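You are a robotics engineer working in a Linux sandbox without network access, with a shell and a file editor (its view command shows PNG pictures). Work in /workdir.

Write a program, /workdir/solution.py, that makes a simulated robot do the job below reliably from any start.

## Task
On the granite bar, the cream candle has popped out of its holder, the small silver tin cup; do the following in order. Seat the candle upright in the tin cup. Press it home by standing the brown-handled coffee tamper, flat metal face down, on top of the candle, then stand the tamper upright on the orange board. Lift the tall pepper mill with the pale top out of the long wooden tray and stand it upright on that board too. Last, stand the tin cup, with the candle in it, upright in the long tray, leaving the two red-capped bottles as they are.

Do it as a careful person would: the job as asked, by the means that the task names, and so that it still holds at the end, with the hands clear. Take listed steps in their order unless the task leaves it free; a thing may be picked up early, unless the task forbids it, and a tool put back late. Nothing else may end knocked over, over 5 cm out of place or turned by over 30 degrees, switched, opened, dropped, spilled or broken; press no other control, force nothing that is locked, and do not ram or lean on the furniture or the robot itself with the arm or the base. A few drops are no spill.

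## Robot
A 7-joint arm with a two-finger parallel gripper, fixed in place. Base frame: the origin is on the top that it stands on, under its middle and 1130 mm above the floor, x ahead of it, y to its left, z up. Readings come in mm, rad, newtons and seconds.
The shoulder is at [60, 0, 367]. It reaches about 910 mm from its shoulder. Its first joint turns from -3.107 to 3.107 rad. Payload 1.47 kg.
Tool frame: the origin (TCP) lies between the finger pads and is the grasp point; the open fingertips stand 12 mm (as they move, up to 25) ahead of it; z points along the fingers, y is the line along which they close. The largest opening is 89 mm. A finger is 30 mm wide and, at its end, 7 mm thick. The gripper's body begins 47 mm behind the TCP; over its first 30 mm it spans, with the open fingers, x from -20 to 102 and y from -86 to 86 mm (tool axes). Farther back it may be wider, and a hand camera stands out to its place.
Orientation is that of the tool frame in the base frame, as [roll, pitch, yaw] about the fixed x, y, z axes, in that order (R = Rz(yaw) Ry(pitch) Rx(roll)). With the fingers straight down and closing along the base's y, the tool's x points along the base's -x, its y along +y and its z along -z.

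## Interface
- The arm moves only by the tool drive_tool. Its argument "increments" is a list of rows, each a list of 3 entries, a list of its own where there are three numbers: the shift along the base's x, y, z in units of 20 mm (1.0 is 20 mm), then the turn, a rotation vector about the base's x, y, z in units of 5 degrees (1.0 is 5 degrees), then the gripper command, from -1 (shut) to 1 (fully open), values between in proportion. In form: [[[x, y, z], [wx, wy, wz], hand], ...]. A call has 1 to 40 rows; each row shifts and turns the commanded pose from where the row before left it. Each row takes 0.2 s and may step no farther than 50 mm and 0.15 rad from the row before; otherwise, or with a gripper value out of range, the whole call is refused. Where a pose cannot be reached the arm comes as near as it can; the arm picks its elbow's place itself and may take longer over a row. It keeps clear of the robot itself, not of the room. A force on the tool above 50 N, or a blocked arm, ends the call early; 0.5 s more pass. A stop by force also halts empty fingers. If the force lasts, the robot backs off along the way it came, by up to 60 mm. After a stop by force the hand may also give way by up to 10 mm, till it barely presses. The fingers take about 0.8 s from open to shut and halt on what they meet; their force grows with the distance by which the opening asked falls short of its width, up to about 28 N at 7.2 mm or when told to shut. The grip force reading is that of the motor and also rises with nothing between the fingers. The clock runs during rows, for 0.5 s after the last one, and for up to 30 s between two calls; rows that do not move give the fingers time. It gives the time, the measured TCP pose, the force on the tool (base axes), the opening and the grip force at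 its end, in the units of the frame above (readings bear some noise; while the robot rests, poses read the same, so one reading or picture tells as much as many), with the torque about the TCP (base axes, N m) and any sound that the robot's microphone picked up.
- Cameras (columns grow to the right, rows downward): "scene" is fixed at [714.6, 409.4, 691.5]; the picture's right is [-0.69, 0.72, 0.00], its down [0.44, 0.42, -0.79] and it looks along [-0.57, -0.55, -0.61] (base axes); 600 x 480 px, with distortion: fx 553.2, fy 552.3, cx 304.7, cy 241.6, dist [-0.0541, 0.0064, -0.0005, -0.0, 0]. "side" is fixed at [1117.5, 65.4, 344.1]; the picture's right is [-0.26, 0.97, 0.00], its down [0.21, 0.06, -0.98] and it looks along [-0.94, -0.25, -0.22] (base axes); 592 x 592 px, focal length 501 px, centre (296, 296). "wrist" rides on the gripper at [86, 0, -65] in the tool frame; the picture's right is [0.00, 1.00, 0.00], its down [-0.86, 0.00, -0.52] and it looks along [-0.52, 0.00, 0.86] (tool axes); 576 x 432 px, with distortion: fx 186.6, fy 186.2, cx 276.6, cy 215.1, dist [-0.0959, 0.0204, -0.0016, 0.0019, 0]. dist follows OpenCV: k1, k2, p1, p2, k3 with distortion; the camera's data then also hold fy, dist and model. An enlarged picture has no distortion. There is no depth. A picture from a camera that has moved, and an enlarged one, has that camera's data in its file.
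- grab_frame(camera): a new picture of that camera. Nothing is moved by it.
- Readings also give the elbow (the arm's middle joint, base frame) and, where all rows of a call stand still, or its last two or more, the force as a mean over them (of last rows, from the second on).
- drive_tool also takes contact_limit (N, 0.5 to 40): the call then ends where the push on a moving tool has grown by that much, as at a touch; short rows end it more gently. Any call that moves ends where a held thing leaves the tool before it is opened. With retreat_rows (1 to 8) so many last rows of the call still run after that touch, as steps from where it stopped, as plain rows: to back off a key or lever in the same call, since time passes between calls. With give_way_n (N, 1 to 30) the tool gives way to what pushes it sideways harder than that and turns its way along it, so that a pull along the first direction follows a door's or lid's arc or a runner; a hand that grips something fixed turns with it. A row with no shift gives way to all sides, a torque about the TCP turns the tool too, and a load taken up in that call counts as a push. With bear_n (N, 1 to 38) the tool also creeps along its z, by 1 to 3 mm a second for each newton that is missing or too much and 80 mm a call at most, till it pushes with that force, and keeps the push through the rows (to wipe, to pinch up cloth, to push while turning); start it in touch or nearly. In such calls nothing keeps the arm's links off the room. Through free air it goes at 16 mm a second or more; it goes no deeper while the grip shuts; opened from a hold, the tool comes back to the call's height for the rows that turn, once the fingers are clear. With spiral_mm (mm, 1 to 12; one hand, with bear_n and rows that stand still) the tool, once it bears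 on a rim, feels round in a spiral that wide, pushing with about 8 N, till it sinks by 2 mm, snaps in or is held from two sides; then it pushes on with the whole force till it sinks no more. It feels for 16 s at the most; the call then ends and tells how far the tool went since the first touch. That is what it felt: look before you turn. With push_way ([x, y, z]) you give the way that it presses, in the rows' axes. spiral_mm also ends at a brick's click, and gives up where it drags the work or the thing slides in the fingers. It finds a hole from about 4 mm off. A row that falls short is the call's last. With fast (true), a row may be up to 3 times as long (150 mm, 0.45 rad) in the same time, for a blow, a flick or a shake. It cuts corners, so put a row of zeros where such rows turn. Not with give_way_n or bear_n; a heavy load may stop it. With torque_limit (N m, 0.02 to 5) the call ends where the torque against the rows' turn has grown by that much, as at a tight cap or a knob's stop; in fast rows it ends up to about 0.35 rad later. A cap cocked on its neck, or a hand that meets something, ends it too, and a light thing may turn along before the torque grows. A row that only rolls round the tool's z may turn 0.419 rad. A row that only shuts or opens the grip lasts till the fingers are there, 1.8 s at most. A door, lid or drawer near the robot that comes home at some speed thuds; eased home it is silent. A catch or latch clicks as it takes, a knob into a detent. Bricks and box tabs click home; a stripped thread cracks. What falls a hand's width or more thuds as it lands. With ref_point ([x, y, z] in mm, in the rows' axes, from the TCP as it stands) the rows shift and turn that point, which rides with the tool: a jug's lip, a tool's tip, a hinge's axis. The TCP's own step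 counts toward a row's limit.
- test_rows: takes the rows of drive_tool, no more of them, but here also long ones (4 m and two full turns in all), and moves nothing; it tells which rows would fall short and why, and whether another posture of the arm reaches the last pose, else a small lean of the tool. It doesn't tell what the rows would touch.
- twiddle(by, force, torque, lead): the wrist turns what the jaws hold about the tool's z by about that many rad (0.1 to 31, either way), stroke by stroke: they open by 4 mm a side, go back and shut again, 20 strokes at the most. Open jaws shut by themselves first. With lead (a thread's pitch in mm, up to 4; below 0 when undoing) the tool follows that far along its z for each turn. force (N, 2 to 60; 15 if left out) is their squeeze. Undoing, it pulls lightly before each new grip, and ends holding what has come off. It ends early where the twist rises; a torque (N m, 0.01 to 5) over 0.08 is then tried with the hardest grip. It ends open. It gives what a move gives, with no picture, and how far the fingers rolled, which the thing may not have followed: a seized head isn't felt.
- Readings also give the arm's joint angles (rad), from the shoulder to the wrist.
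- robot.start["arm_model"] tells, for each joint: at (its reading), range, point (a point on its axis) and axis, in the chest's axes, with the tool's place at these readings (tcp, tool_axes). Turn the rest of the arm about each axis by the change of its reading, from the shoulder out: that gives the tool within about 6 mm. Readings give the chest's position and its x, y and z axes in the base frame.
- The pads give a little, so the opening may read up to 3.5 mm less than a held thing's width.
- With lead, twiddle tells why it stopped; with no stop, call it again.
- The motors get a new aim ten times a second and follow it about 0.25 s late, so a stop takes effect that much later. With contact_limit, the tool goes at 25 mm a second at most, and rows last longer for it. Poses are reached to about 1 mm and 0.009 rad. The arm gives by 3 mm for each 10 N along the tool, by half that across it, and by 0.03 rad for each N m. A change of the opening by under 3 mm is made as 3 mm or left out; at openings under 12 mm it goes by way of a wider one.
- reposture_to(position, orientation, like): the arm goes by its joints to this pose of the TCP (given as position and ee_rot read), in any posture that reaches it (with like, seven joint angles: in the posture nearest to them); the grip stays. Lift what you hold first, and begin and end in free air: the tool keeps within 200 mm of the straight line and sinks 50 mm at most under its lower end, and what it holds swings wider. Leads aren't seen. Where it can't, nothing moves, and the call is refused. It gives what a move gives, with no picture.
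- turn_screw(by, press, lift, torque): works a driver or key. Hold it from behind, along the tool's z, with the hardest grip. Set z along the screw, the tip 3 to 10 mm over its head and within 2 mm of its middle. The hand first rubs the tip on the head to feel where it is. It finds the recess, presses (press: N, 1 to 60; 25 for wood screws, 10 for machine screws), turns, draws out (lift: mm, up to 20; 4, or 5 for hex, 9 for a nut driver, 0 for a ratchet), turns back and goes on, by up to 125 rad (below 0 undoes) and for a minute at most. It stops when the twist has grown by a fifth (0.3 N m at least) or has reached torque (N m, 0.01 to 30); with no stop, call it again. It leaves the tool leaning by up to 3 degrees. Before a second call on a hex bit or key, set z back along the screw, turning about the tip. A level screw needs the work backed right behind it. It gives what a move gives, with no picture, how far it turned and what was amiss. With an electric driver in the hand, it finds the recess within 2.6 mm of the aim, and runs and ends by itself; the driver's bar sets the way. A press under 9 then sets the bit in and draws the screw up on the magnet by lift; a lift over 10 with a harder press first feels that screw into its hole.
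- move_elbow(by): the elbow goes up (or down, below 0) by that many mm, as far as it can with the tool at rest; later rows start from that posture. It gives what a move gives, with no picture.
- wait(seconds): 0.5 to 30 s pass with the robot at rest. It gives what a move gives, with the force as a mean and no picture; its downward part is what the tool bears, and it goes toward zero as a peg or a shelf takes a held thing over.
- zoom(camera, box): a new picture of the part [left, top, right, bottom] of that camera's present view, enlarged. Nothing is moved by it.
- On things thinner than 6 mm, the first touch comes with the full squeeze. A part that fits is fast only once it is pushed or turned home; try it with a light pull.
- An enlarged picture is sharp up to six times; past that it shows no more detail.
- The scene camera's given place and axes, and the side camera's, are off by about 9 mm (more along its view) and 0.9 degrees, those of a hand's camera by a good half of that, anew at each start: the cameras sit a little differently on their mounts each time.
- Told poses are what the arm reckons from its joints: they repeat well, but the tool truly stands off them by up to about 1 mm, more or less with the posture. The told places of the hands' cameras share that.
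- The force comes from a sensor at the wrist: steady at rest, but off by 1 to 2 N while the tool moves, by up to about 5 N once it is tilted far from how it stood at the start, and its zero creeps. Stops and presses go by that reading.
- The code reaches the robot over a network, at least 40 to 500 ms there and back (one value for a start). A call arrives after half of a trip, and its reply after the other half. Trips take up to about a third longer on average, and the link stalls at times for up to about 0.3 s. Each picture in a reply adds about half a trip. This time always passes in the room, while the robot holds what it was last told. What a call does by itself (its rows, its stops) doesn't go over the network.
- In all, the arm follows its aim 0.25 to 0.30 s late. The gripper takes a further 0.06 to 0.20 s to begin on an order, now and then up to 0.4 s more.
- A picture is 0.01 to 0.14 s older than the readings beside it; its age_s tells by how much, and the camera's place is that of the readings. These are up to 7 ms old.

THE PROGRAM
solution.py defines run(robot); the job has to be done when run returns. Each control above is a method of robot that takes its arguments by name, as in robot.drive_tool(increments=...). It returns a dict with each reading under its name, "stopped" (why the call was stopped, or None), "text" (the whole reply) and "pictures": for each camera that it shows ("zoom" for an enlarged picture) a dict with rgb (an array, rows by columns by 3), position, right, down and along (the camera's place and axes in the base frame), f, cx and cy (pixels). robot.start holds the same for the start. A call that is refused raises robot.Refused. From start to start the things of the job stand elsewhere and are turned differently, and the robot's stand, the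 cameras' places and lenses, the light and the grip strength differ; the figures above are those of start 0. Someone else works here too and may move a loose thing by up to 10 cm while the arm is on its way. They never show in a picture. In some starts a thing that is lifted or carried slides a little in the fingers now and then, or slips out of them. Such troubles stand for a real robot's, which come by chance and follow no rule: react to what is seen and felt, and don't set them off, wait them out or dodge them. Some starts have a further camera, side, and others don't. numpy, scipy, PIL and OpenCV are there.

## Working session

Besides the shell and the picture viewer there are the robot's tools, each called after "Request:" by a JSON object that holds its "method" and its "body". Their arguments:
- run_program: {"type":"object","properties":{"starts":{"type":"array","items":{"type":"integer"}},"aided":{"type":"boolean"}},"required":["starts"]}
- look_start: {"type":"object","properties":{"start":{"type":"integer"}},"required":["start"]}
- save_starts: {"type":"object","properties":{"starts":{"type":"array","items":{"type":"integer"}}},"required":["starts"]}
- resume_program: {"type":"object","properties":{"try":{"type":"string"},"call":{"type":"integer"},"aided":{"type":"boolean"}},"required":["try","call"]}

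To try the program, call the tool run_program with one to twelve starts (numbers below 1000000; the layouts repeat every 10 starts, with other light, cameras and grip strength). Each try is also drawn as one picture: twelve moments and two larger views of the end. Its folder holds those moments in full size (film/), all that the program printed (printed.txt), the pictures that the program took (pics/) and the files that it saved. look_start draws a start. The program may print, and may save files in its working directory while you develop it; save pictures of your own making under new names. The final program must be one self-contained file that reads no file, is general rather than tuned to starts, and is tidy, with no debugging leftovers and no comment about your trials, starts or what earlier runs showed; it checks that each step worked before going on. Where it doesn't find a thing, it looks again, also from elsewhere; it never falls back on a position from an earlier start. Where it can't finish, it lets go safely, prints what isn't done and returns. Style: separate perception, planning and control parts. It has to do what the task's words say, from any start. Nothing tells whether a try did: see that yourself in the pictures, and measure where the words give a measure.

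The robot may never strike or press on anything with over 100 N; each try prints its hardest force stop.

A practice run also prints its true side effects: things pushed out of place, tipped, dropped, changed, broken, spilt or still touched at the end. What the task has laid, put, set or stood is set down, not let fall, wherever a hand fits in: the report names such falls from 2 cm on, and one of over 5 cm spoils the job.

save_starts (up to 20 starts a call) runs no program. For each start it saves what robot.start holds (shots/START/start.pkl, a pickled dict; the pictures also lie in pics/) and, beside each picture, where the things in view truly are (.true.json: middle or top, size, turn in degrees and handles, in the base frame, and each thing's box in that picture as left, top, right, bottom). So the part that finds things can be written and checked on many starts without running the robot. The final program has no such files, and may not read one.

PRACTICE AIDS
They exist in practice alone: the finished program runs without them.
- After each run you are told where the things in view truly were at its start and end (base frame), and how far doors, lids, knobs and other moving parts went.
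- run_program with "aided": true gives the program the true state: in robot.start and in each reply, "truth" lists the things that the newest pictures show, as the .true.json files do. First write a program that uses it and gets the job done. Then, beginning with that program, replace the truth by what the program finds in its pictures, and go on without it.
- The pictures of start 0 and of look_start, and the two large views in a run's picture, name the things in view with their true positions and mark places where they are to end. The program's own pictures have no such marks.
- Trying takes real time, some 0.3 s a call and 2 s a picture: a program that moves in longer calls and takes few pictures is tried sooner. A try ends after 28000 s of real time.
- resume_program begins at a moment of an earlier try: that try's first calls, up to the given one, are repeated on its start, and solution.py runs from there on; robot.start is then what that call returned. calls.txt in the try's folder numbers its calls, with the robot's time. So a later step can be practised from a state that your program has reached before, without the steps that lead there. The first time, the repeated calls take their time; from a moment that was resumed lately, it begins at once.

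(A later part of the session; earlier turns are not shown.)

```bash
cd /workdir && cat build.sh && wc -l src/* && ./build.sh final && wc -l solution.py && sed -n 1,420p solution.py
```

```text
#!/bin/bash
cd /workdir
if [ "$1" = final ]; then cat src/[a-f]_*.py | grep -v '#DEV' > solution.py
else cat src/[a-f]_*.py src/dev.py $1 > solution.py; fi
python3 -m py_compile solution.py
  376 src/a_models.py
  359 src/b_perception.py
  179 src/c_eyes.py
  243 src/d_planning.py
   54 src/dev.py
  353 src/e_control.py
  121 src/f_job.py
   29 src/t_drop.py
 1714 total
1618 solution.py
"""Seat a candle in its tin cup, tamp it home, and tidy tamper, pepper mill and cup away.

The parts, in order: models of the things and the hand, perception, planning,
control, and the job itself. Lengths are in mm, angles in rad, forces in N.
A pose of a thing is six numbers: its middle and the unit vector of its axis
(for board and tray, of the long side).
"""
import contextlib
import itertools
from functools import partial
from typing import NamedTuple

import cv2
import numpy as np
from scipy import ndimage
from scipy.optimize import least_squares
from scipy.spatial.transform import Rotation

UP = np.array([0.0, 0.0, 1.0])


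class Setback(Exception):
    """A step did not go as planned; the scene has to be looked at afresh."""
    weight = 1


class Bump(Setback):
    """The hand or its load met something where free air was expected."""


class DeadEnd(Setback):
    """A thing or a way to it was not found, which a further try is unlikely to change."""
    weight = 3


def unit(v):
    return v / np.maximum(np.linalg.norm(v, axis=-1, keepdims=True), 1e-9)


def wrap(angle):
    return (angle + np.pi) % (2 * np.pi) - np.pi


def level(angle):
    """Level unit vectors with these headings."""
    return np.stack([np.cos(angle), np.sin(angle), np.zeros_like(angle)], -1)


def swing(start, end):
    """The smallest rotation that takes one unit vector to another."""
    normal = np.cross(start, end)
    return Rotation.from_rotvec(unit(normal) * np.arctan2(np.linalg.norm(normal), start @ end)).as_matrix()


def tilt(pose):
    return np.arccos(np.clip(pose[5], -1, 1))


def lattice(low, high, step):
    """A grid of points on the bar's plane."""
    x, y = np.meshgrid(np.arange(low[0], high[0], step), np.arange(low[1], high[1], step), indexing="ij")
    return np.dstack([x, y, np.zeros_like(x)]).astype(float)


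def solid_distance(*excesses):
    """Signed distance to a solid, from how far a point lies beyond each pair of its faces."""
    excess = np.stack(excesses)
    return np.linalg.norm(np.maximum(excess, 0), axis=0) + np.minimum(excess.max(0), 0)


def climb(score, mean, spread, rounds, batch=96):
    """Cross-entropy search for the argument with the highest score; gives both."""
    random = np.random.default_rng(0)
    covariance = np.eye(len(mean)) * np.square(spread)
    best = mean
    for _ in range(rounds):
        tries = random.multivariate_normal(mean, covariance, batch)
        tries[:2] = best, mean
        scores = score(tries)
        elite = tries[np.argsort(-scores)[:batch // 8]]
        covariance = 0.25 * covariance + 0.75 * (elite - mean).T @ (elite - mean) / len(elite)
        best, mean = elite[0], elite.mean(0)
    return best, scores.max()


# ======================================================================= models

class Round:
    """A turned thing.

    profile: (radius, height, how plainly that ring shows as a crease), up the outside.
    tints: (radius, height, colour) of rings within it that show in that colour.
    """

    def __init__(self, name, profile, tints=(), hollow=False):
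        self.name, self.hollow = name, hollow
        self.radii, heights, self.creases = np.array(profile, float).T
        self.height, self.radius = heights.max(), self.radii.max()
        self.levels = heights - self.height / 2
        self.size = np.hypot(self.radius, self.height / 2)
        self.tints = [(r, z - self.height / 2, colour) for r, z, colour in tints]
        sides = unit(np.c_[np.diff(self.levels), -np.diff(self.radii)])
        self.normals = np.vstack([[0, -1], sides, [0, 1]])
        self.outer = len(profile) - hollow

    def standing(self, foot):
        return np.concatenate([foot + UP * self.height / 2, np.broadcast_to(UP, np.shape(foot))], -1)

    def lying(self, places, headings):
        """Poses of rest on the side: on the foot's rim and the ring that touches down next."""
        upper = self.levels > 0
        foot = np.argmax(np.where(self.levels < -self.height / 4, self.radii, 0))
        slope = np.arctan(np.max((self.radii[upper] - self.radii[foot]) / (self.levels[upper] - self.levels[foot])))
        rise = self.radii[foot] * np.cos(slope) - self.levels[foot] * np.sin(slope)
        return np.c_[places + UP * rise, level(headings) * np.cos(slope) + UP * np.sin(slope)]

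    def point(self, pose, height):
        """The point of the axis at this height over the foot."""
        return pose[..., :3] + pose[..., 3:] * (height - self.height / 2)

    def lowest(self, pose):
        upright = pose[..., 5:]
        return pose[..., 2] + (self.levels * upright - self.radii * np.sqrt(np.maximum(1 - upright ** 2, 0))).min(-1)

    def highest(self, pose):
        return -self.lowest(-pose)

    def balls(self, pose):
        """Balls (x, y, z, radius) along the axis that together cover the thing, seen from above."""
        levels = np.linspace(-1, 1, 3 + int(self.height // 100)) * (self.height / 2 - 10)
        return np.c_[pose[:3] + np.outer(levels, pose[3:]), np.full(len(levels), self.radius)]

    def level_distance(self, pose, points):
        balls = self.balls(pose)
        return np.linalg.norm(points[..., None, :2] - balls[:, :2], axis=-1).min(-1) - self.radius

    def distance(self, pose, points):
        offset = points - pose[:3]
        along = offset @ pose[3:]
        across = np.sqrt(np.maximum(np.square(offset).sum(-1) - along ** 2, 0))
        radius = np.interp(along, self.levels[:self.outer], self.radii[:self.outer])
        return solid_distance(across - radius, np.abs(along) - self.height / 2)

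    @staticmethod
    def _frames(poses, eye):
        """Frames on the axis with x toward the eye, and the eye's x and z in them."""
        axis, sight = poses[:, 3:], eye - poses[:, :3] + 1e-3
        over = (sight * axis).sum(1, keepdims=True)
        aside = sight - over * axis
        frames = np.stack([unit(aside), np.cross(axis, unit(aside)), axis], 1)
        return frames, np.linalg.norm(aside, axis=1, keepdims=True), over

    def patches(self, poses, eye):
        frames = self._frames(poses, eye)[0]
        ring = level(np.arange(4) * np.pi / 2)
        return [(poses[:, None, :3] + (ring * r + UP * z) @ frames, colour) for r, z, colour in self.tints]

    def outline(self, poses, eye):
        """Points of the edges that show from the eye, steps along the edges, and weights."""
        frames, aside, over = self._frames(poses, eye)
        pieces = [self._ring(k, aside, over) for k in range(self.outer)]
        pieces += [self._flank(k, side, aside, over) for k in range(self.outer - 1) for side in (-1, 1)
                   if self.levels[k + 1] - self.levels[k] > 6]
        points, steps, weights = (np.concatenate(part, 1) for part in zip(*pieces))
        x, y, z = np.moveaxis(points, -1, 0)
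        for radius, height in zip(self.radii[:self.outer], self.levels):
            share = (height - z) / (over - z + 1e-6)
            behind = (x + share * (aside - x)) ** 2 + (y - share * y) ** 2 < (radius - 0.5) ** 2
            weights = weights * ~(behind & (share > 0) & (share < 1))
        return poses[:, None, :3] + points @ frames, steps @ frames, weights

    def _ring(self, k, aside, over, count=28):
        around = level((np.arange(count) + k * 0.4) * 2 * np.pi / count)
        radius, height = self.radii[k], self.levels[k]
        below, above = (n[0] * (aside * around[:, 0] - radius) + n[1] * (over - height) > 0
                        for n in self.normals[k:k + 2])
        weights = (below ^ above) + (below & above) * self.creases[k]
        shape = weights.shape + (3,)
        return (np.broadcast_to(around * radius + UP * height, shape),
                np.broadcast_to(np.cross(UP, around) * radius * 2 * np.pi / count, shape), weights)

    def _flank(self, k, side, aside, over):
        widening, rise = self.radii[k + 1] - self.radii[k], self.levels[k + 1] - self.levels[k]
        count = int(np.clip(rise // 6, 1, 12))
        share = ((np.arange(count) + 0.5) / count)[:, None]
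        cosine = (self.radii[k] + widening / rise * (over - self.levels[k])) / aside
        around = level(side * np.arccos(np.clip(cosine, -1, 1)))
        points = around * (self.radii[k] + share * widening) + UP * (self.levels[k] + share * rise)
        return (points, np.broadcast_to((around * widening + UP * rise) / count, points.shape),
                np.broadcast_to(np.abs(cosine) < 1, points.shape[:2]))

    def _net(self, angles, spacing):
        """Points of the surface in the thing's own frame, ring over ring."""
        counts = np.r_[0, np.cumsum(np.ceil(np.hypot(np.diff(self.radii), np.diff(self.levels)) / spacing))]
        rings = np.arange(counts[-1] + 1)[:, None, None]
        return level(angles) * np.interp(rings, counts, self.radii) + UP * np.interp(rings, counts, self.levels)

    def near_side(self, poses, eye):
        """A fine net of points on the side that faces the eye."""
        net = self._net(np.linspace(-0.9, 0.9, 13), 0.7)
        return poses[:, None, None, :3] + net @ self._frames(poses, eye)[0][:, None]

    def facets(self, pose):
        net = pose[:3] + self._net(np.linspace(0, 2 * np.pi, 17), self.size / 6) @ swing(UP, pose[3:]).T
        return np.stack([net[:-1, :-1], net[:-1, 1:], net[1:, 1:], net[1:, :-1]], 2).reshape(-1, 4, 3)


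class FilledCup(Round):
    """The cup with the candle in it. Until it is pressed home, the candle stands proud of its seat."""

    def __init__(self):
        self.set_proud(12.0)

    def set_proud(self, proud):
        top = SEATED_HEIGHT + proud
        profile = [*CUP_PROFILE[:3], (21.8, 50.7, 0), (21.8, top - 1.5, 0.5), (20.4, top, 0)]
        super().__init__("cup with the candle", profile, [(12, top - 14, "cream"), (12, top - 2, "cream")])


class Oblong:
    """A level box; with a wall it is open at the top. tints: (inset from the top's edge, colour)."""

    def __init__(self, name, size, tints=(), wall=None, floor=None):
        self.name, self.tints, self.wall = name, tints, wall
        self.half = np.array(size) / 2
        self.height, self.size = size[2], np.linalg.norm(self.half)
        self.floor = self.height if floor is None else floor

    @staticmethod
    def frame(pose):
        axis = pose[..., 3:]
        return np.stack([axis, np.cross(UP, axis), np.broadcast_to(UP, axis.shape)], -2)

    def _border(self, inset, spacing):
        """Points round the top, and the steps from one to the next."""
        corners = np.array([[1, 1, 1], [-1, 1, 1], [-1, -1, 1], [1, -1, 1]]) * (self.half - [inset, inset, 0])
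        points, steps = [], []
        for start, end in zip(corners, np.roll(corners, -1, 0)):
            count = int(np.ceil(np.linalg.norm(end - start) / spacing))
            points += [start + (end - start) * (k + 0.5) / count for k in range(count)]
            steps += [(end - start) / count] * count
        return np.array(points), np.array(steps)

    def floor_height(self, pose):
        return pose[2] - self.height / 2 + self.floor

    def inset(self, pose, points):
        """How far points lie within the outline, seen from above."""
        return (self.half - np.abs((points - pose[:3]) @ self.frame(pose).T))[..., :2].min(-1)

    def highest(self, pose):
        return pose[2] + self.height / 2

    def level_distance(self, pose, points):
        excess = np.abs((points - pose[:3]) @ self.frame(pose).T) - self.half
        return solid_distance(excess[..., 0], excess[..., 1])

    def distance(self, pose, points):
        across = self.level_distance(pose, points)
        if self.wall:
            across = np.maximum(across, -across - self.wall)
        return solid_distance(across, np.abs(points[..., 2] - pose[2]) - self.half[2])

    def patches(self, poses, _eye):
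        return [(poses[:, None, :3] + self._border(inset, 75)[0] @ self.frame(poses), colour)
                for inset, colour in self.tints]

    def outline(self, poses, _eye):
        borders = [self._border(inset, 12) for inset in ([0, self.wall] if self.wall else [0])]
        points, steps = (np.vstack(part) @ self.frame(poses) for part in zip(*borders))
        return poses[:, None, :3] + points, steps, np.ones(points.shape[:2])

    def facets(self, pose):
        points, steps = self._border(0, 40)
        start, end, drop = points - steps / 2, points + steps / 2, UP * self.height
        quads = [np.stack([start, end, end - drop, start - drop], 1)]
        if not self.wall:
            quads.append(np.stack([start, end, end * UP, start * UP], 1))
        return pose[:3] + np.vstack(quads) @ self.frame(pose)


MAT_THICKNESS, MAT_REACH = 3.5, 120.0  # the straw mat under the tray
CUP_FLOOR, SEATED_HEIGHT = 4.0, 74.0
CUP_PROFILE = [(24.8, 0, 0), (34.6, 50.2, 1), (32.6, 50.6, 0.7), (22.8, CUP_FLOOR, 0)]

CANDLE = Round("candle", [(21.8, 0, 0), (21.8, 68.5, 0.5), (20.4, 70, 0)], [(13, 20, "cream"), (13, 62, "cream")])
CUP = Round("tin cup", CUP_PROFILE, [(14, 15, "metal"), (20, 42, "metal")], hollow=True)
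FILLED_CUP = FilledCup()
TAMPER = Round("tamper", [(27.6, 0, 0), (28.3, 12, 0.7), (26.3, 14, 0.7), (14, 14.1, 1), (12.5, 42, 0),
                          (19.8, 72, 0), (16.4, 85, 0.3)],
               [(7, 45, "brown"), (11, 76, "brown")])
MILL = Round("pepper mill", [(30, 0, 0), (30, 169, 1), (32, 197, 0), (30, 214, 0), (27.5, 228, 0), (30.5, 238, 0),
                             (20.5, 247, 0)], [(18, 50, "dark"), (18, 190, "pale"), (18, 238, "pale")])
BOTTLES = [Round("bottle", [(34, 0, 0), (34, 140, 0), (16, 198, 1), (16.5, 218, 1), (17, 235, 0)],
                 [(9, 230, "red")]) for _ in range(2)]
BOARD = Oblong("orange board", (300, 190, 4), [(10, "orange"), (40, "orange")])
TRAY = Oblong("long tray", (300, 110, 55), [(4, "brown"), (30, "dark")], wall=8, floor=9)

ROBOT_PARTS = [
    (Oblong("stand", (272, 345, 100)), np.array([1.0, 43.5, 50, 1, 0, 0])),
    (Round("column", [(62, 0, 0), (62, 330, 0)]), np.array([60.0, 0, 265, 0, 0, 1])),
]
SHOULDER = np.array([60.0, 0.0, 367.0])
FULL_OPENING = 88.8


def fingertip(opening):
    """How far the fingertips stand ahead of the TCP; they swing forward as they shut."""
    return np.sqrt(55.0 ** 2 - (opening / 2 - 8.9) ** 2) - 30.0


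def finger_balls(opening):
    """The fingers and their links as balls (x, y, z, radius) in the tool frame."""
    pad, tip = opening / 2, fingertip(opening)
    one = [(x, pad + 4, tip - back, 4) for x in (-11, 0, 11) for back in (4, 15, 26, 37)]
    one += [(0, pad + 8, tip - 15, 8), (0, pad + 9, tip - 30, 9), (0, pad + 16, tip - 48, 14),
            (0, pad + 27, tip - 62, 10), (0, 42 + 0.39 * opening, -70, 10)]
    return np.vstack([one, np.multiply(one, [1, -1, 1, 1])])


PALM_BALLS = np.array([(x, y, -55, 8) for x in (-12, 12) for y in range(-42, 43, 14)], float)
BODY_BALLS = np.array([
    (0, -30, -72, 22), (0, 0, -72, 22), (0, 30, -72, 22), (0, -22, -102, 29), (0, 22, -102, 29),
    (0, -8, -135, 38), (0, 8, -135, 38), (0, 0, -175, 42), (0, -44, -172, 12), (0, 0, -220, 48), (0, 0, -265, 50),
    (-38, 0, -101, 28), (91, 0, -82, 20), (64, 0, -104, 10)], float)

FINGERS_DOWN = np.diag([1.0, -1.0, -1.0])


def tool_axes(stance):
    """A stance of the hand is the TCP, the heading of the camera's side, and the roll and lean from straight down."""
    flat = np.reshape(stance, (-1, 6))
    turn = Rotation.from_rotvec(flat[:, 3:4] * UP) * Rotation.from_rotvec(np.c_[flat[:, 4:], np.zeros(len(flat))])
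    return (turn.as_matrix() @ FINGERS_DOWN).reshape(np.shape(stance)[:-1] + (3, 3))


def roll_and_lean(upward):
    """The roll and lean at which this direction of the tool frame points up."""
    return Rotation.from_matrix(swing(FINGERS_DOWN @ upward, UP)).as_rotvec()[:2]


def bearing(points):
    return np.arctan2(points[..., 1] - SHOULDER[1], points[..., 0] - SHOULDER[0])


class Load:
    """A thing in the fingers: its pose in the tool frame, the opening that it leaves, and how it is to be set down."""

    def __init__(self, shape, pose, stance, opening, upright):
        self.shape, self.opening = shape, opening
        self.kept_attitude = None if upright else stance[4:]
        axes = tool_axes(stance) * [1, 0, 1]  # the fingers draw the thing into their middle plane
        self.first_seat = np.r_[(pose[:3] - stance[:3]) @ axes, unit(pose[3:] @ axes)]
        self.first_look = None
        self.slip = np.zeros(3)

    def seat(self, slip=None):
        """The pose in the tool frame after a slip: a slide along its axis, and a swivel and a roll in degrees."""
        middle, axis, across = self.first_seat[:3], self.first_seat[3:], np.array([0.0, 1.0, 0.0])
        turns = [np.radians(np.r_[toward * (middle @ axis), toward]) for toward in (np.cross(across, axis), across)]
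        seat = self.first_seat + (self.slip if slip is None else slip) @ np.array([np.r_[-axis, 0, 0, 0], *turns])
        return np.concatenate([seat[..., :3], unit(seat[..., 3:])], -1)

    def pose(self, stance, slip=None):
        axes, seat = tool_axes(stance), self.seat(slip)[..., None]
        middle, axis = axes @ seat[..., :3, :], axes @ seat[..., 3:, :]
        return np.concatenate([stance[..., :3] + middle[..., 0], axis[..., 0]], -1)

    def resting_stance(self, spot, heading):
        """The stance, with this heading, at which the thing rests on this spot: upright, or else as it lay."""
        stance = np.zeros(np.shape(heading) + (6,))
        stance[..., 3] = heading
        stance[..., 4:] = roll_and_lean(self.seat()[3:]) if self.kept_attitude is None else self.kept_attitude
        pose = self.pose(stance)
        stance[..., :2], stance[..., 2] = spot[:2] - pose[..., :2], spot[2] - self.shape.lowest(pose)
        return stance


# =================================================================== perception

SURVEYED = (-60, -800), (640, 700)
COLOURS = {  # ranges of log brightness, log red/green and log green/blue, relative to the granite
    "cream": ((0.25, 3.0), (-0.14, 0.16), (-0.10, 0.32)),
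    "pale": ((-0.05, 3.0), (-0.03, 0.24), (0.07, 0.50)),
    "brown": ((-1.1, 0.7), (0.18, 0.75), (0.02, 0.48)),
    "orange": ((-0.2, 1.0), (0.26, 0.70), (0.40, 1.20)),
    "red": ((-0.7, 1.2), (0.60, 2.50), (-0.50, 0.22)),
    "dark": ((-5.0, -0.6), (-2.0, 2.0), (-2.0, 2.0)),
    "metal": ((-1.0, 3.0), (-0.28, 0.12), (-0.35, 0.14)),
}


def lookup(image, pixels):
    """Interpolated values at an array of pixels (rows of points); zero off the picture."""
    pixels = pixels.astype(np.float32)
    return np.concatenate([cv2.remap(image, pixels[k:k + 30000], None, cv2.INTER_LINEAR)
                           for k in range(0, len(pixels), 30000)])


def blur(image, sigma):
    return cv2.GaussianBlur(image, (0, 0), sigma)


class View:
    """A picture of the hand camera. All views share one mount: the camera's shift and turn on the hand."""

    def __init__(self, picture, mount, hand):
        self.logs = np.log(picture["rgb"].astype(np.float32) + 4)
        self.mount, self.hand = mount, hand
        self.focal = np.array([picture["f"], picture.get("fy", picture["f"])])
        self.centre = np.array([picture["cx"], picture["cy"]]) - 0.5
        self.lens = np.array(picture.get("dist", np.zeros(5)))
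        self.told_eye = np.array(picture["position"])
        self.told_axes = Rotation.from_matrix(np.column_stack([picture[k] for k in ("right", "down", "along")]))
        self.granite = np.median(self.logs, (0, 1))
        self.settle()

    def settle(self):
        """Take up the present estimate of the mount."""
        self.eye = self.told_eye + self.told_axes.apply(self.mount[:3])
```

```bash
cd /workdir && sed -n 420,900p solution.py
```

```text
        self.eye = self.told_eye + self.told_axes.apply(self.mount[:3])
        self.axes = (self.told_axes * Rotation.from_rotvec(self.mount[3:])).as_matrix()
        self._maps = {}

    def _kept(self, key, make):
        if key not in self._maps:
            self._maps[key] = make()
        return self._maps[key]

    def project(self, points):
        """Pixels and depths; what is far out of the field of view lands off the picture."""
        seen = (points - self.eye) @ self.axes
        depth = np.maximum(seen[..., 2], 1e-3)
        x, y = np.clip(seen[..., 0] / depth, -3, 3), np.clip(seen[..., 1] / depth, -3, 3)
        if self.lens.any():
            k1, k2, p1, p2, k3 = self.lens
            r2 = x * x + y * y
            held = np.minimum(r2, 5)
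            gain = 1 + held * (k1 + held * (k2 + held * k3)) + 2 * (p1 * y + p2 * x)
            x, y = x * gain + p2 * r2, y * gain + p1 * r2
        return np.stack([x, y], -1) * self.focal + self.centre, depth

    def scale(self, point):
        """Pixels to the mm at this point."""
        return self.focal[0] / np.linalg.norm(point - self.eye)

    def balance(self, granite_points):
        """Take the granite's colour as the reference, to be rid of exposure and colour cast."""
        pixels, depth = self.project(granite_points[:, None])
        shown = lookup(self.cover([]), pixels) > depth
        if shown.sum() > 30:
            self.granite = np.median(lookup(self.logs, pixels)[shown], 0)

    def colour(self, name):
        """How well each pixel has this colour, from 0 to 1."""
        def make():
            red, green, blue = cv2.split(blur(self.logs, 0.8) - self.granite.astype(np.float32))
            fit = np.ones_like(red)
            for value, (low, high), soft in zip((red, red - green, green - blue), COLOURS[name], (0.3, 0.1, 0.1)):
                fit *= np.clip(np.minimum(value - low, high - value) / soft + 0.5, 0, 1)
            return fit * self._plainness() if name in ("metal", "cream") else fit
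        return self._kept(name, make)

    def _plainness(self):
        """1 where the granite's dark specks are absent."""
        size = int(np.clip(5 * self.focal[0] / self.eye[2], 2, 15))
        grey = blur(self.logs.mean(2), 0.25 * size)
        specks = cv2.morphologyEx(grey, cv2.MORPH_BLACKHAT, np.ones((2 * size + 1,) * 2, np.uint8))
        return np.clip(1.5 - blur(np.minimum(specks, 0.15), size) / 0.06, 0, 1)

    def edges(self, sigma):
        """The direction across the edge at each pixel, as a vector of twice its angle, shorter for faint edges."""
        sigma = 0.7 * 1.5 ** max(0, round(np.log(sigma / 0.7) / np.log(1.5)))

        def make():
            red, green, blue = cv2.split(blur(self.logs, sigma))
            image = cv2.merge([green, 2 * (red - green), 1.5 * (green - blue)])
            dx, dy = (cv2.Sobel(image, -1, *order, scale=sigma / 8) for order in ((1, 0), (0, 1)))
            xx, yy, xy = (dx * dx).sum(2), (dy * dy).sum(2), (dx * dy).sum(2)
            strength = np.sqrt(xx + yy) + 1e-6
            return np.dstack([xx - yy, 2 * xy]) / (strength * (strength + 0.03))[..., None]
        return self._kept(sigma, make)

    def cover(self, bodies):
        """For each pixel, the depth past which the hand or these (shape, pose) hide things."""
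        depths = self._kept("hand", self._hand_cover)
        for shape, pose in bodies:
            depths = np.minimum(depths, self._kept((shape, *pose), lambda: self._body_cover(shape, pose)))
        return depths

    def _hand_cover(self):
        depths = np.full(self.logs.shape[:2], 3000, np.float32)
        for pixel, depth, radius in zip(*self.project(self.hand[:, :3]), self.hand[:, 3]):
            if depth > 15:
                cv2.circle(depths, tuple(map(int, pixel)), int((radius + 3) * self.focal[0] / depth), 0, -1)
        return depths

    def _body_cover(self, shape, pose):
        depths = np.full(self.logs.shape[:2], 3000, np.float32)
        pixels, depth = self.project(shape.facets(pose))
        corners, middles = np.round(pixels).astype(np.int32), depth.mean(1)
        for k in np.argsort(-middles):
            if depth[k].min() > 15:
                cv2.fillConvexPoly(depths, corners[k], middles[k] - 2)
        return depths

    def speckle(self, points):
        """The fine pattern of the picture laid out on a grid of the bar's plane, and where it shows."""
        pixels, depth = self.project(points)
        grey = lookup(self.logs.mean(2), pixels)
        shown = ndimage.minimum_filter(lookup(self.cover([]), pixels) > depth, 9)
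        return (blur(grey, 1) - blur(grey, 4)) * shown, shown


def match_speckle(first, second, reach, step=1.5, half=16):
    """Pairs of rays, each in its camera's axes, along which two views see the same bit of granite."""
    between = (first.eye + second.eye)[:2] / 2
    points = lattice(between - 330, between + 330, step)
    (one, shown), (other, shown_too) = first.speckle(points), second.speckle(points)
    usable = ndimage.minimum_filter(shown & shown_too, 2 * half + 1)
    wide, pairs = half + reach, []
    for i, j in itertools.product(range(wide, min(points.shape[:2]) - wide, 24), repeat=2):
        patch = one[i - half:i + half + 1, j - half:j + half + 1]
        if not usable[i, j] or np.median(np.abs(patch)) < 0.03:
            continue
        fit = cv2.matchTemplate(other[i - wide:i + wide + 1, j - wide:j + wide + 1], patch, cv2.TM_CCOEFF_NORMED)
        p, q = np.unravel_index(fit.argmax(), fit.shape)
        if fit[p, q] > 0.7 and 0 < min(p, q) and max(p, q) < 2 * reach:
            fine = [(a - c) / (2 * (a - 2 * b + c) - 1e-9) for a, b, c in (fit[p - 1:p + 2, q], fit[p, q - 1:q + 2])]
            shift = np.array([p - reach + fine[0], q - reach + fine[1], 0]) * step
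            pairs.append([(points[i, j] - first.eye) @ first.axes, (points[i, j] + shift - second.eye) @ second.axes])
    return np.reshape(pairs, (-1, 2, 3))


def calibrate(views, mount):
    """Adjust the mount so that all views agree on where the granite's specks lie."""
    def ground(view, rays, guess):
        eye = view.told_eye + view.told_axes.apply(guess[:3])
        rays = (view.told_axes * Rotation.from_rotvec(guess[3:])).apply(rays)
        return eye[:2] - rays[:, :2] * eye[2] / rays[:, 2:]

    def misfit(guess, matches):
        gaps = [(ground(a, rays[:, 0], guess) - ground(b, rays[:, 1], guess)).ravel() for a, b, rays in matches]
        return np.concatenate(gaps + [0.3 * guess / expected])

    expected = np.array([4, 4, 6, 0.008, 0.008, 0.008])
    for reach, tolerance in ((22, 2.0), (3, 0.5)):
        matches = [(a, b, match_speckle(a, b, reach)) for a, b in itertools.combinations(views, 2)]
        matches = [match for match in matches if len(match[2])]
        mount[:] = least_squares(misfit, mount, loss="cauchy", f_scale=tolerance, x_scale=expected, args=(matches,)).x
        for view in views:
            view.settle()


class BarMap:
    """Where the bar's top is, and where big fixtures such as the microwave stand on it."""
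    STEP = 6

    def __init__(self, views):
        self.points = lattice(*SURVEYED, self.STEP)
        self.granite = self._granite(views)
        top = np.zeros(self.granite.shape, np.uint8)
        if not self.granite.any():
            raise Setback("the bar's top is not to be seen")
        cv2.fillConvexPoly(top, cv2.convexHull(cv2.findNonZero(self.granite.astype(np.uint8))), 1)
        self._inset = (ndimage.distance_transform_edt(top) - ndimage.distance_transform_edt(1 - top)) * self.STEP
        self._room = np.full(top.shape, 1000.0)

    def _granite(self, views):
        """Granite is where two views show the same speckle in the bar's plane."""
        fine = lattice(*SURVEYED, self.STEP / 4)
        patterns = [np.clip(view.speckle(fine)[0], -0.08, 0.08) for view in views]
        found = np.zeros(fine.shape[:2], bool)
        for a, b in itertools.combinations(patterns, 2):
            found |= blur(a * b, 5) > 0.3 * blur(a * a + b * b, 5) + 0.0004
        return ndimage.binary_opening(found[::4, ::4], np.ones((6, 6)))

    def find_fixtures(self, views, bodies):
        """A fixture is a big patch that is dark in every view in which no known body hides it."""
        dark, bright = np.zeros_like(self.granite), self.granite.copy()
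        for view in views:
            pixels, depth = view.project(self.points)
            shown = lookup(cv2.erode(view.cover(bodies), np.ones((7, 7))), pixels) > 2900
            darkness = lookup(blur(view.colour("dark"), 1.5), pixels)
            dark |= shown & (darkness >= 0.6)
            bright |= shown & (darkness < 0.3)
        clear = np.min([shape.distance(pose, self.points) for shape, pose in bodies], 0) > 50
        ahead = self.points[..., 0] > SHOULDER[0]
        self.fixtures = ndimage.binary_opening(
            ndimage.binary_closing(dark & ~bright, iterations=3) & clear & ahead, np.ones((7, 7)))
        if self.fixtures.any():
            self._room = self.STEP * (ndimage.distance_transform_edt(~self.fixtures)
                                      - ndimage.distance_transform_edt(self.fixtures))

    def _read(self, values, points):
        cells = np.moveaxis((points[..., :2] - SURVEYED[0]) / self.STEP, -1, 0)
        return ndimage.map_coordinates(values, cells.reshape(2, -1), order=1, mode="nearest").reshape(cells.shape[1:])

    def inset(self, points):
        """How far points lie within the bar's edge."""
        return self._read(self._inset, points)

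    def room(self, points):
        """The level distance to the nearest fixture."""
        return self._read(self._room, points)


class Fit(NamedTuple):
    pose: np.ndarray
    score: float


class Finder:
    """Fits one shape to a few views, by the direction of edges along its outline and, if asked, by its colours."""
    STAGES = (2.5, 1.0, 0.4)

    def __init__(self, shape, views, others, by_colour):
        self.shape, self.views, self.by_colour = shape, views, by_colour
        self.covers = [view.cover(others) for view in views]

    def share_shown(self, pose):
        """The largest share of the outline that any of the views could show."""
        shares = []
        for view, cover in zip(self.views, self.covers):
            points, _, weights = self.shape.outline(pose[None], view.eye)
            pixels, depth = view.project(points)
            shares.append((weights * (lookup(cover, pixels) > depth)).sum() / (weights.sum() + 1e-6))
        return max(shares)

    def colour_score(self, poses):
        total, count = np.zeros(len(poses)), np.ones(len(poses))
        for view, cover in zip(self.views, self.covers):
            for points, colour in self.shape.patches(poses, view.eye):
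                pixels, depth = view.project(points)
                shown = lookup(cover, pixels) > depth
                total += (lookup(view.colour(colour), pixels) * shown).sum(1)
                count += (0.9 * shown + 0.1).sum(1)
        return total / count

    def edge_score(self, poses, coarseness):
        total, length = np.zeros(len(poses)), np.full(len(poses), 1e-6)
        for view, cover in zip(self.views, self.covers):
            points, steps, weights = self.shape.outline(poses, view.eye)
            pixels, depth = view.project(points)
            du, dv = np.moveaxis(unit(view.project(points + 0.1 * steps)[0] - pixels), -1, 0)
            weights = weights * np.linalg.norm(np.cross(steps, unit(points - view.eye)), axis=-1)
            shown = lookup(cover, pixels) > depth
            field = lookup(view.edges(coarseness * view.scale(poses[0, :3])), pixels)
            total += (weights * shown * (field[..., 0] * (dv * dv - du * du) - field[..., 1] * 2 * du * dv)).sum(1)
            length += (weights * (0.85 * shown + 0.15)).sum(1)
        return total / length

    def score(self, poses, coarseness):
        edges = self.edge_score(poses, coarseness)
        if not self.by_colour:
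            return edges
        colour = self.colour_score(poses)
        return (edges + 0.15 * colour) * np.minimum(0.4 + 1.2 * colour, 1)

    def refine(self, pose, moves, stages=STAGES):
        """The best fit near this pose; moves are the likely errors, one to a row."""
        def moved(amounts):
            poses = pose + amounts @ moves
            return np.c_[poses[:, :3], unit(poses[:, 3:])]

        best, score = np.zeros(len(moves)), 0.0
        for coarseness in stages:
            best, score = climb(lambda tries: self.score(moved(tries), coarseness) - 0.004 * np.square(tries).sum(1),
                                best, 0.4 * coarseness, rounds=2 + len(moves) // 2, batch=16 * (len(moves) + 1))
        return Fit(moved(best[None])[0], score)

    def search(self, poses, moves_of, keep=4, stages=STAGES):
        """The best fit that starts from any of these poses."""
        if self.by_colour:
            colours = [self.colour_score(part) for part in np.array_split(poses, len(poses) // 20000 + 1)]
            poses = poses[np.argsort(-np.concatenate(colours))[:3000]]
        scores = np.concatenate([self.score(part, stages[0]) for part in np.array_split(poses, len(poses) // 1000 + 1)])
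        poses, fits = poses[np.argsort(-scores)], []
        while len(poses) and len(fits) < keep:
            fits.append(self.refine(poses[0], moves_of(poses[0]), stages))
            poses = poses[np.linalg.norm((poses - poses[0]) * [1, 1, 1, 40, 40, 40], axis=1) > 18]
        return max(fits, key=lambda fit: fit.score)

    def search_near(self, pose):
        """The best fit close to this pose or, if that is poor, within a hand's width."""
        def around(reach, step):
            shifts = lattice((-reach, -reach), (reach + 1, reach + 1), step).reshape(-1, 3)
            return pose + np.c_[shifts, np.zeros_like(shifts)]

        close = self.search(around(7.5, 1.5), level_moves, keep=1, stages=self.STAGES[1:])
        wide = close if close.score > 0.5 else self.search(around(36, 3), level_moves, keep=2)
        return wide if wide.score > close.score + 0.12 else close


def track_slip(load, stance, view, others):
    """How a held thing has slipped since its first picture, and how well the two pictures then agree."""
    first_view, first_pose = load.first_look
    net = first_view.project(load.shape.near_side(first_pose[None], first_view.eye))[0]
    spacing = np.linalg.norm(np.gradient(net, axis=1), axis=-1).reshape(1, -1)
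    covers = {some: cv2.erode(some.cover(others), np.ones((11, 11))) for some in (first_view, view)}

    def pattern(some, poses, sigma):
        pixels, depth = some.project(load.shape.near_side(poses, some.eye).reshape(len(poses), -1, 3))
        field = lookup(some.edges(sigma), pixels)
        return field - field.mean(1, keepdims=True), lookup(covers[some], pixels) > depth

    def agreement(slips, sigma):
        old, shown = pattern(first_view, first_pose[None], sigma)
        new, still_shown = pattern(view, load.pose(stance, slips), sigma)
        weights = np.sqrt(spacing * (shown & still_shown))[..., None]
        old, new = (unit((field * weights).reshape(len(slips), -1)) for field in (old, new))
        return (old * new).sum(1) - np.abs(slips - load.slip) @ [0.003, 0.006, 0.006]

    slides = np.c_[np.arange(-12, 35), np.tile(load.slip[1:], (47, 1))]
    rough = climb(lambda slips: agreement(slips, 3), slides[agreement(slides, 3).argmax()], 2.5, rounds=3, batch=48)[0]
    return climb(lambda slips: agreement(slips, 1.5), rough, 1.0, rounds=3, batch=48)


def wick_contrast(view, pose):
    """How plainly a dark spot shows in the middle of the end of the candle that this pose calls its top."""
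    middle = CANDLE.point(pose, CANDLE.height) + lattice((-8, -8), (8, 8), 0.4) @ swing(UP, pose[3:]).T
    grey = lookup(view.logs.mean(2), view.project(middle)[0])
    return np.median(grey) - np.percentile(grey, 1)


def level_moves(pose, shift=4.0):
    """Errors of a thing that rests on a known level: shifts, and a turn unless it stands upright."""
    moves = [np.r_[shift, 0, 0, 0, 0, 0], np.r_[0, shift, 0, 0, 0, 0]]
    if abs(pose[5]) < 0.99:
        moves.append(np.r_[0, 0, 0, np.cross(UP, pose[3:]) * shift / 60])
    return np.array(moves)


def free_moves(pose, shift=4.0):
    """Errors of a thing that may lie any way."""
    return np.vstack([np.eye(3, 6) * shift, np.c_[np.zeros((2, 3)), swing(UP, pose[3:]).T[:2] * shift / 35]])


class Scene:
    """What is known of the bar, of where the things on it are, and of stances in which the hand met something."""

    def __init__(self):
        self.bar, self.poses, self.bumps = None, {}, []

    def bodies(self, without=()):
        """Everything that stands up from the bar, as (shape, pose)."""
        return ROBOT_PARTS + [body for body in self.poses.items() if body[0] is not BOARD and body[0] not in without]

    def ground(self, points):
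        """The height at which a thing would stand at these points."""
        heights = np.zeros(points.shape[:-1])
        for shape in (BOARD, TRAY):
            if shape in self.poses:
                pose = self.poses[shape]
                heights = np.where(shape.inset(pose, points) > 0, shape.floor_height(pose), heights)
        return heights

    def grounded(self, points):
        return points * [1, 1, 0] + self.ground(points)[..., None] * UP

    def stands_on(self, shape, support):
        pose, under = self.poses[shape], self.poses[support]
        return (tilt(pose) < 0.12 and support.inset(under, pose[:3]) > shape.radius
                and abs(shape.lowest(pose) - support.floor_height(under)) < 8)

    def tamper_on_candle(self):
        return TAMPER in self.poses and TAMPER.lowest(self.poses[TAMPER]) > CANDLE.height


class Eyes:
    """Takes pictures with the hand camera and keeps the scene up to date with them."""
    SURE, FOUND, STILL_THERE = 0.58, 0.42, 0.28

    def __init__(self, robot, arm, scene):
        self.robot, self.arm, self.scene = robot, arm, scene
        self.mount = np.zeros(6)

    def look(self):
        balls = np.vstack([finger_balls(self.arm.opening), PALM_BALLS])
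        balls[:, :3] = self.arm.stance[:3] + balls[:, :3] @ tool_axes(self.arm.stance).T
        view = View(self.robot.grab_frame(camera="wrist")["pictures"]["wrist"], self.mount, balls)
        if self.scene.bar:
            view.balance(self.scene.bar.points[self.scene.bar.granite])
        return view

    def enlarge(self, view, shape, pose):
        """An enlarged view of this thing, taken from where the hand took the given view."""
        pixels = view.project(shape.facets(pose).reshape(-1, 3))[0]
        margin, size = 22 * view.scale(pose[:3]), np.array(view.logs.shape[1::-1])
        low = np.clip(pixels.min(0) - margin, 0, size - 60)
        high = np.clip(pixels.max(0) + margin, low + 60, size)
        reply = self.robot.zoom(camera="wrist", box=[int(v) for v in (*low, *high)])
        close = View(reply["pictures"]["zoom"], self.mount, view.hand)
        close.granite = view.granite
        return close

    def map_bar(self, views):
        calibrate(views, self.mount)
        self.scene.bar = bar = BarMap(views)
        for view in views:
            view.balance(bar.points[bar.granite])

    def map_fixtures(self, views):
        self.scene.bar.find_fixtures(views, self.scene.bodies())

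    def _finder(self, shape, views, by_colour=False):
        return Finder(shape, views, self.scene.bodies(without=[shape]), by_colour)

    def _rest_poses(self, shape, fallen):
        """Every way in which this thing might rest on the bar."""
        flat = isinstance(shape, Oblong)
        places = lattice(*SURVEYED, 10 if flat or fallen else 5).reshape(-1, 3)
        places = places[self.scene.bar.inset(places) > (-5 if fallen else -30)]
        if not (flat or fallen):
            poses = shape.standing(self.scene.grounded(places))
            for bottle in BOTTLES:
                if bottle is not shape and bottle in self.scene.poses:
                    poses = poses[bottle.level_distance(self.scene.poses[bottle], poses) > 15]
            on_candle = poses + np.r_[UP * FILLED_CUP.height, 0, 0, 0]
            return np.vstack([poses, on_candle]) if shape is TAMPER else poses
        turns = np.arange(24) * np.pi / (24 if flat or shape is CANDLE else 12)
        places, headings = np.repeat(places, len(turns), 0), np.tile(turns, len(places))
        if fallen:
            return shape.lying(self.scene.grounded(places), headings)
        return np.c_[places + UP * (shape.height / 2 + MAT_THICKNESS * (shape is TRAY)), level(headings)]

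    def _propped_poses(self, shape):
        """Poses in which a fallen thing might lean in or on the cup or the tray."""
        random, poses = np.random.default_rng(0), []
        for prop in (CUP, FILLED_CUP, TRAY):
            if prop is not shape and prop in self.scene.poses:
                reach = prop.size + shape.size / 2
                some = np.c_[self.scene.poses[prop][:3] + random.uniform(-reach, reach, (80000, 3)),
                             unit(random.normal(size=(80000, 3)) + UP * 0.7)]
                some[:, 2] += random.uniform(0, 65, len(some)) - shape.lowest(some)
                poses.append(some[some[:, 5] > -0.4])
        return np.vstack(poses) if poses else self._rest_poses(shape, fallen=True)

    def _search(self, shape, views, may_have_fallen):
        """The best fit of a thing anywhere on the bar."""
        finder = self._finder(shape, views, by_colour=True)
        best = finder.search(self._rest_poses(shape, fallen=False), level_moves)
        if may_have_fallen:
            for poses, moves_of, doubt in ((self._rest_poses(shape, fallen=True), level_moves, 0.07),
                                           (self._propped_poses(shape), free_moves, 0.12)):
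                if best.score < self.SURE:
                    other = finder.search(poses, moves_of, keep=6)
                    if other.score - doubt > best.score:
                        best = Fit(other.pose, other.score - doubt)
        return best

    def _accept(self, shape, fit):
        if fit.score > self.FOUND:
            self.scene.poses[shape] = fit.pose
        return shape in self.scene.poses

    def _find_cup_and_candle(self, views, may_have_fallen):
        """Find the two, as one thing or each by itself; tells whether that worked."""
        poses = self.scene.poses
        if self.scene.tamper_on_candle():
            under = FILLED_CUP.standing(self.scene.grounded(poses[TAMPER][:3]))
            poses[FILLED_CUP] = self._finder(FILLED_CUP, views).search_near(under).pose
            return True
        both, cup, candle = (self._search(shape, views, may_have_fallen) for shape in (FILLED_CUP, CUP, CANDLE))
        nested = np.linalg.norm(candle.pose[:3] - CUP.point(cup.pose, SEATED_HEIGHT - CANDLE.height / 2)) < 28
        if nested or both.score > max(cup.score, candle.score):
            return self._accept(FILLED_CUP, both)
        if min(cup.score, candle.score) > self.FOUND:
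            poses[CUP], poses[CANDLE] = cup.pose, candle.pose
        return CUP in poses

    def find_all(self, views, may_have_fallen):
        """Search for all things whose places aren't known; gives the names of those that don't show."""
        poses, missing = self.scene.poses, []
        for shape in (BOARD, TRAY, *BOTTLES, MILL, TAMPER):
            if shape not in poses:
                fit = self._search(shape, views, may_have_fallen and shape in (MILL, TAMPER))
                if not self._accept(shape, fit):
                    missing.append(shape.name)
        if not (CUP in poses or FILLED_CUP in poses or self._find_cup_and_candle(views, may_have_fallen)):
            missing.append("cup or the candle")
        return missing

    def _confirm(self, finder, leeway, least_score):
        """Where a thing is now, provided that this is close to where it was."""
        known = self.scene.poses[finder.shape]
        pose, score = finder.search_near(known)
        if score < least_score or np.linalg.norm(pose[:3] - known[:3]) > leeway:
            raise Setback(f"the {finder.shape.name} is not where it was")
        return pose

    def measure(self, shape, view, least_score=STILL_THERE):
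        """Measure a thing closely, in an enlarged view; gives that view."""
        close = self.enlarge(view, shape, self.scene.poses[shape])
        self.scene.poses[shape] = self._confirm(self._finder(shape, [close]), 20, least_score)
        return close

    def check_scene(self, view, without=()):
        """Make sure that all that this view shows well is still where it was."""
        for shape, known in self.scene.poses.items():
            if shape not in without and np.linalg.norm((known[:3] - view.eye)[:2]) < 1.3 * (view.eye[2] - known[2]):
```

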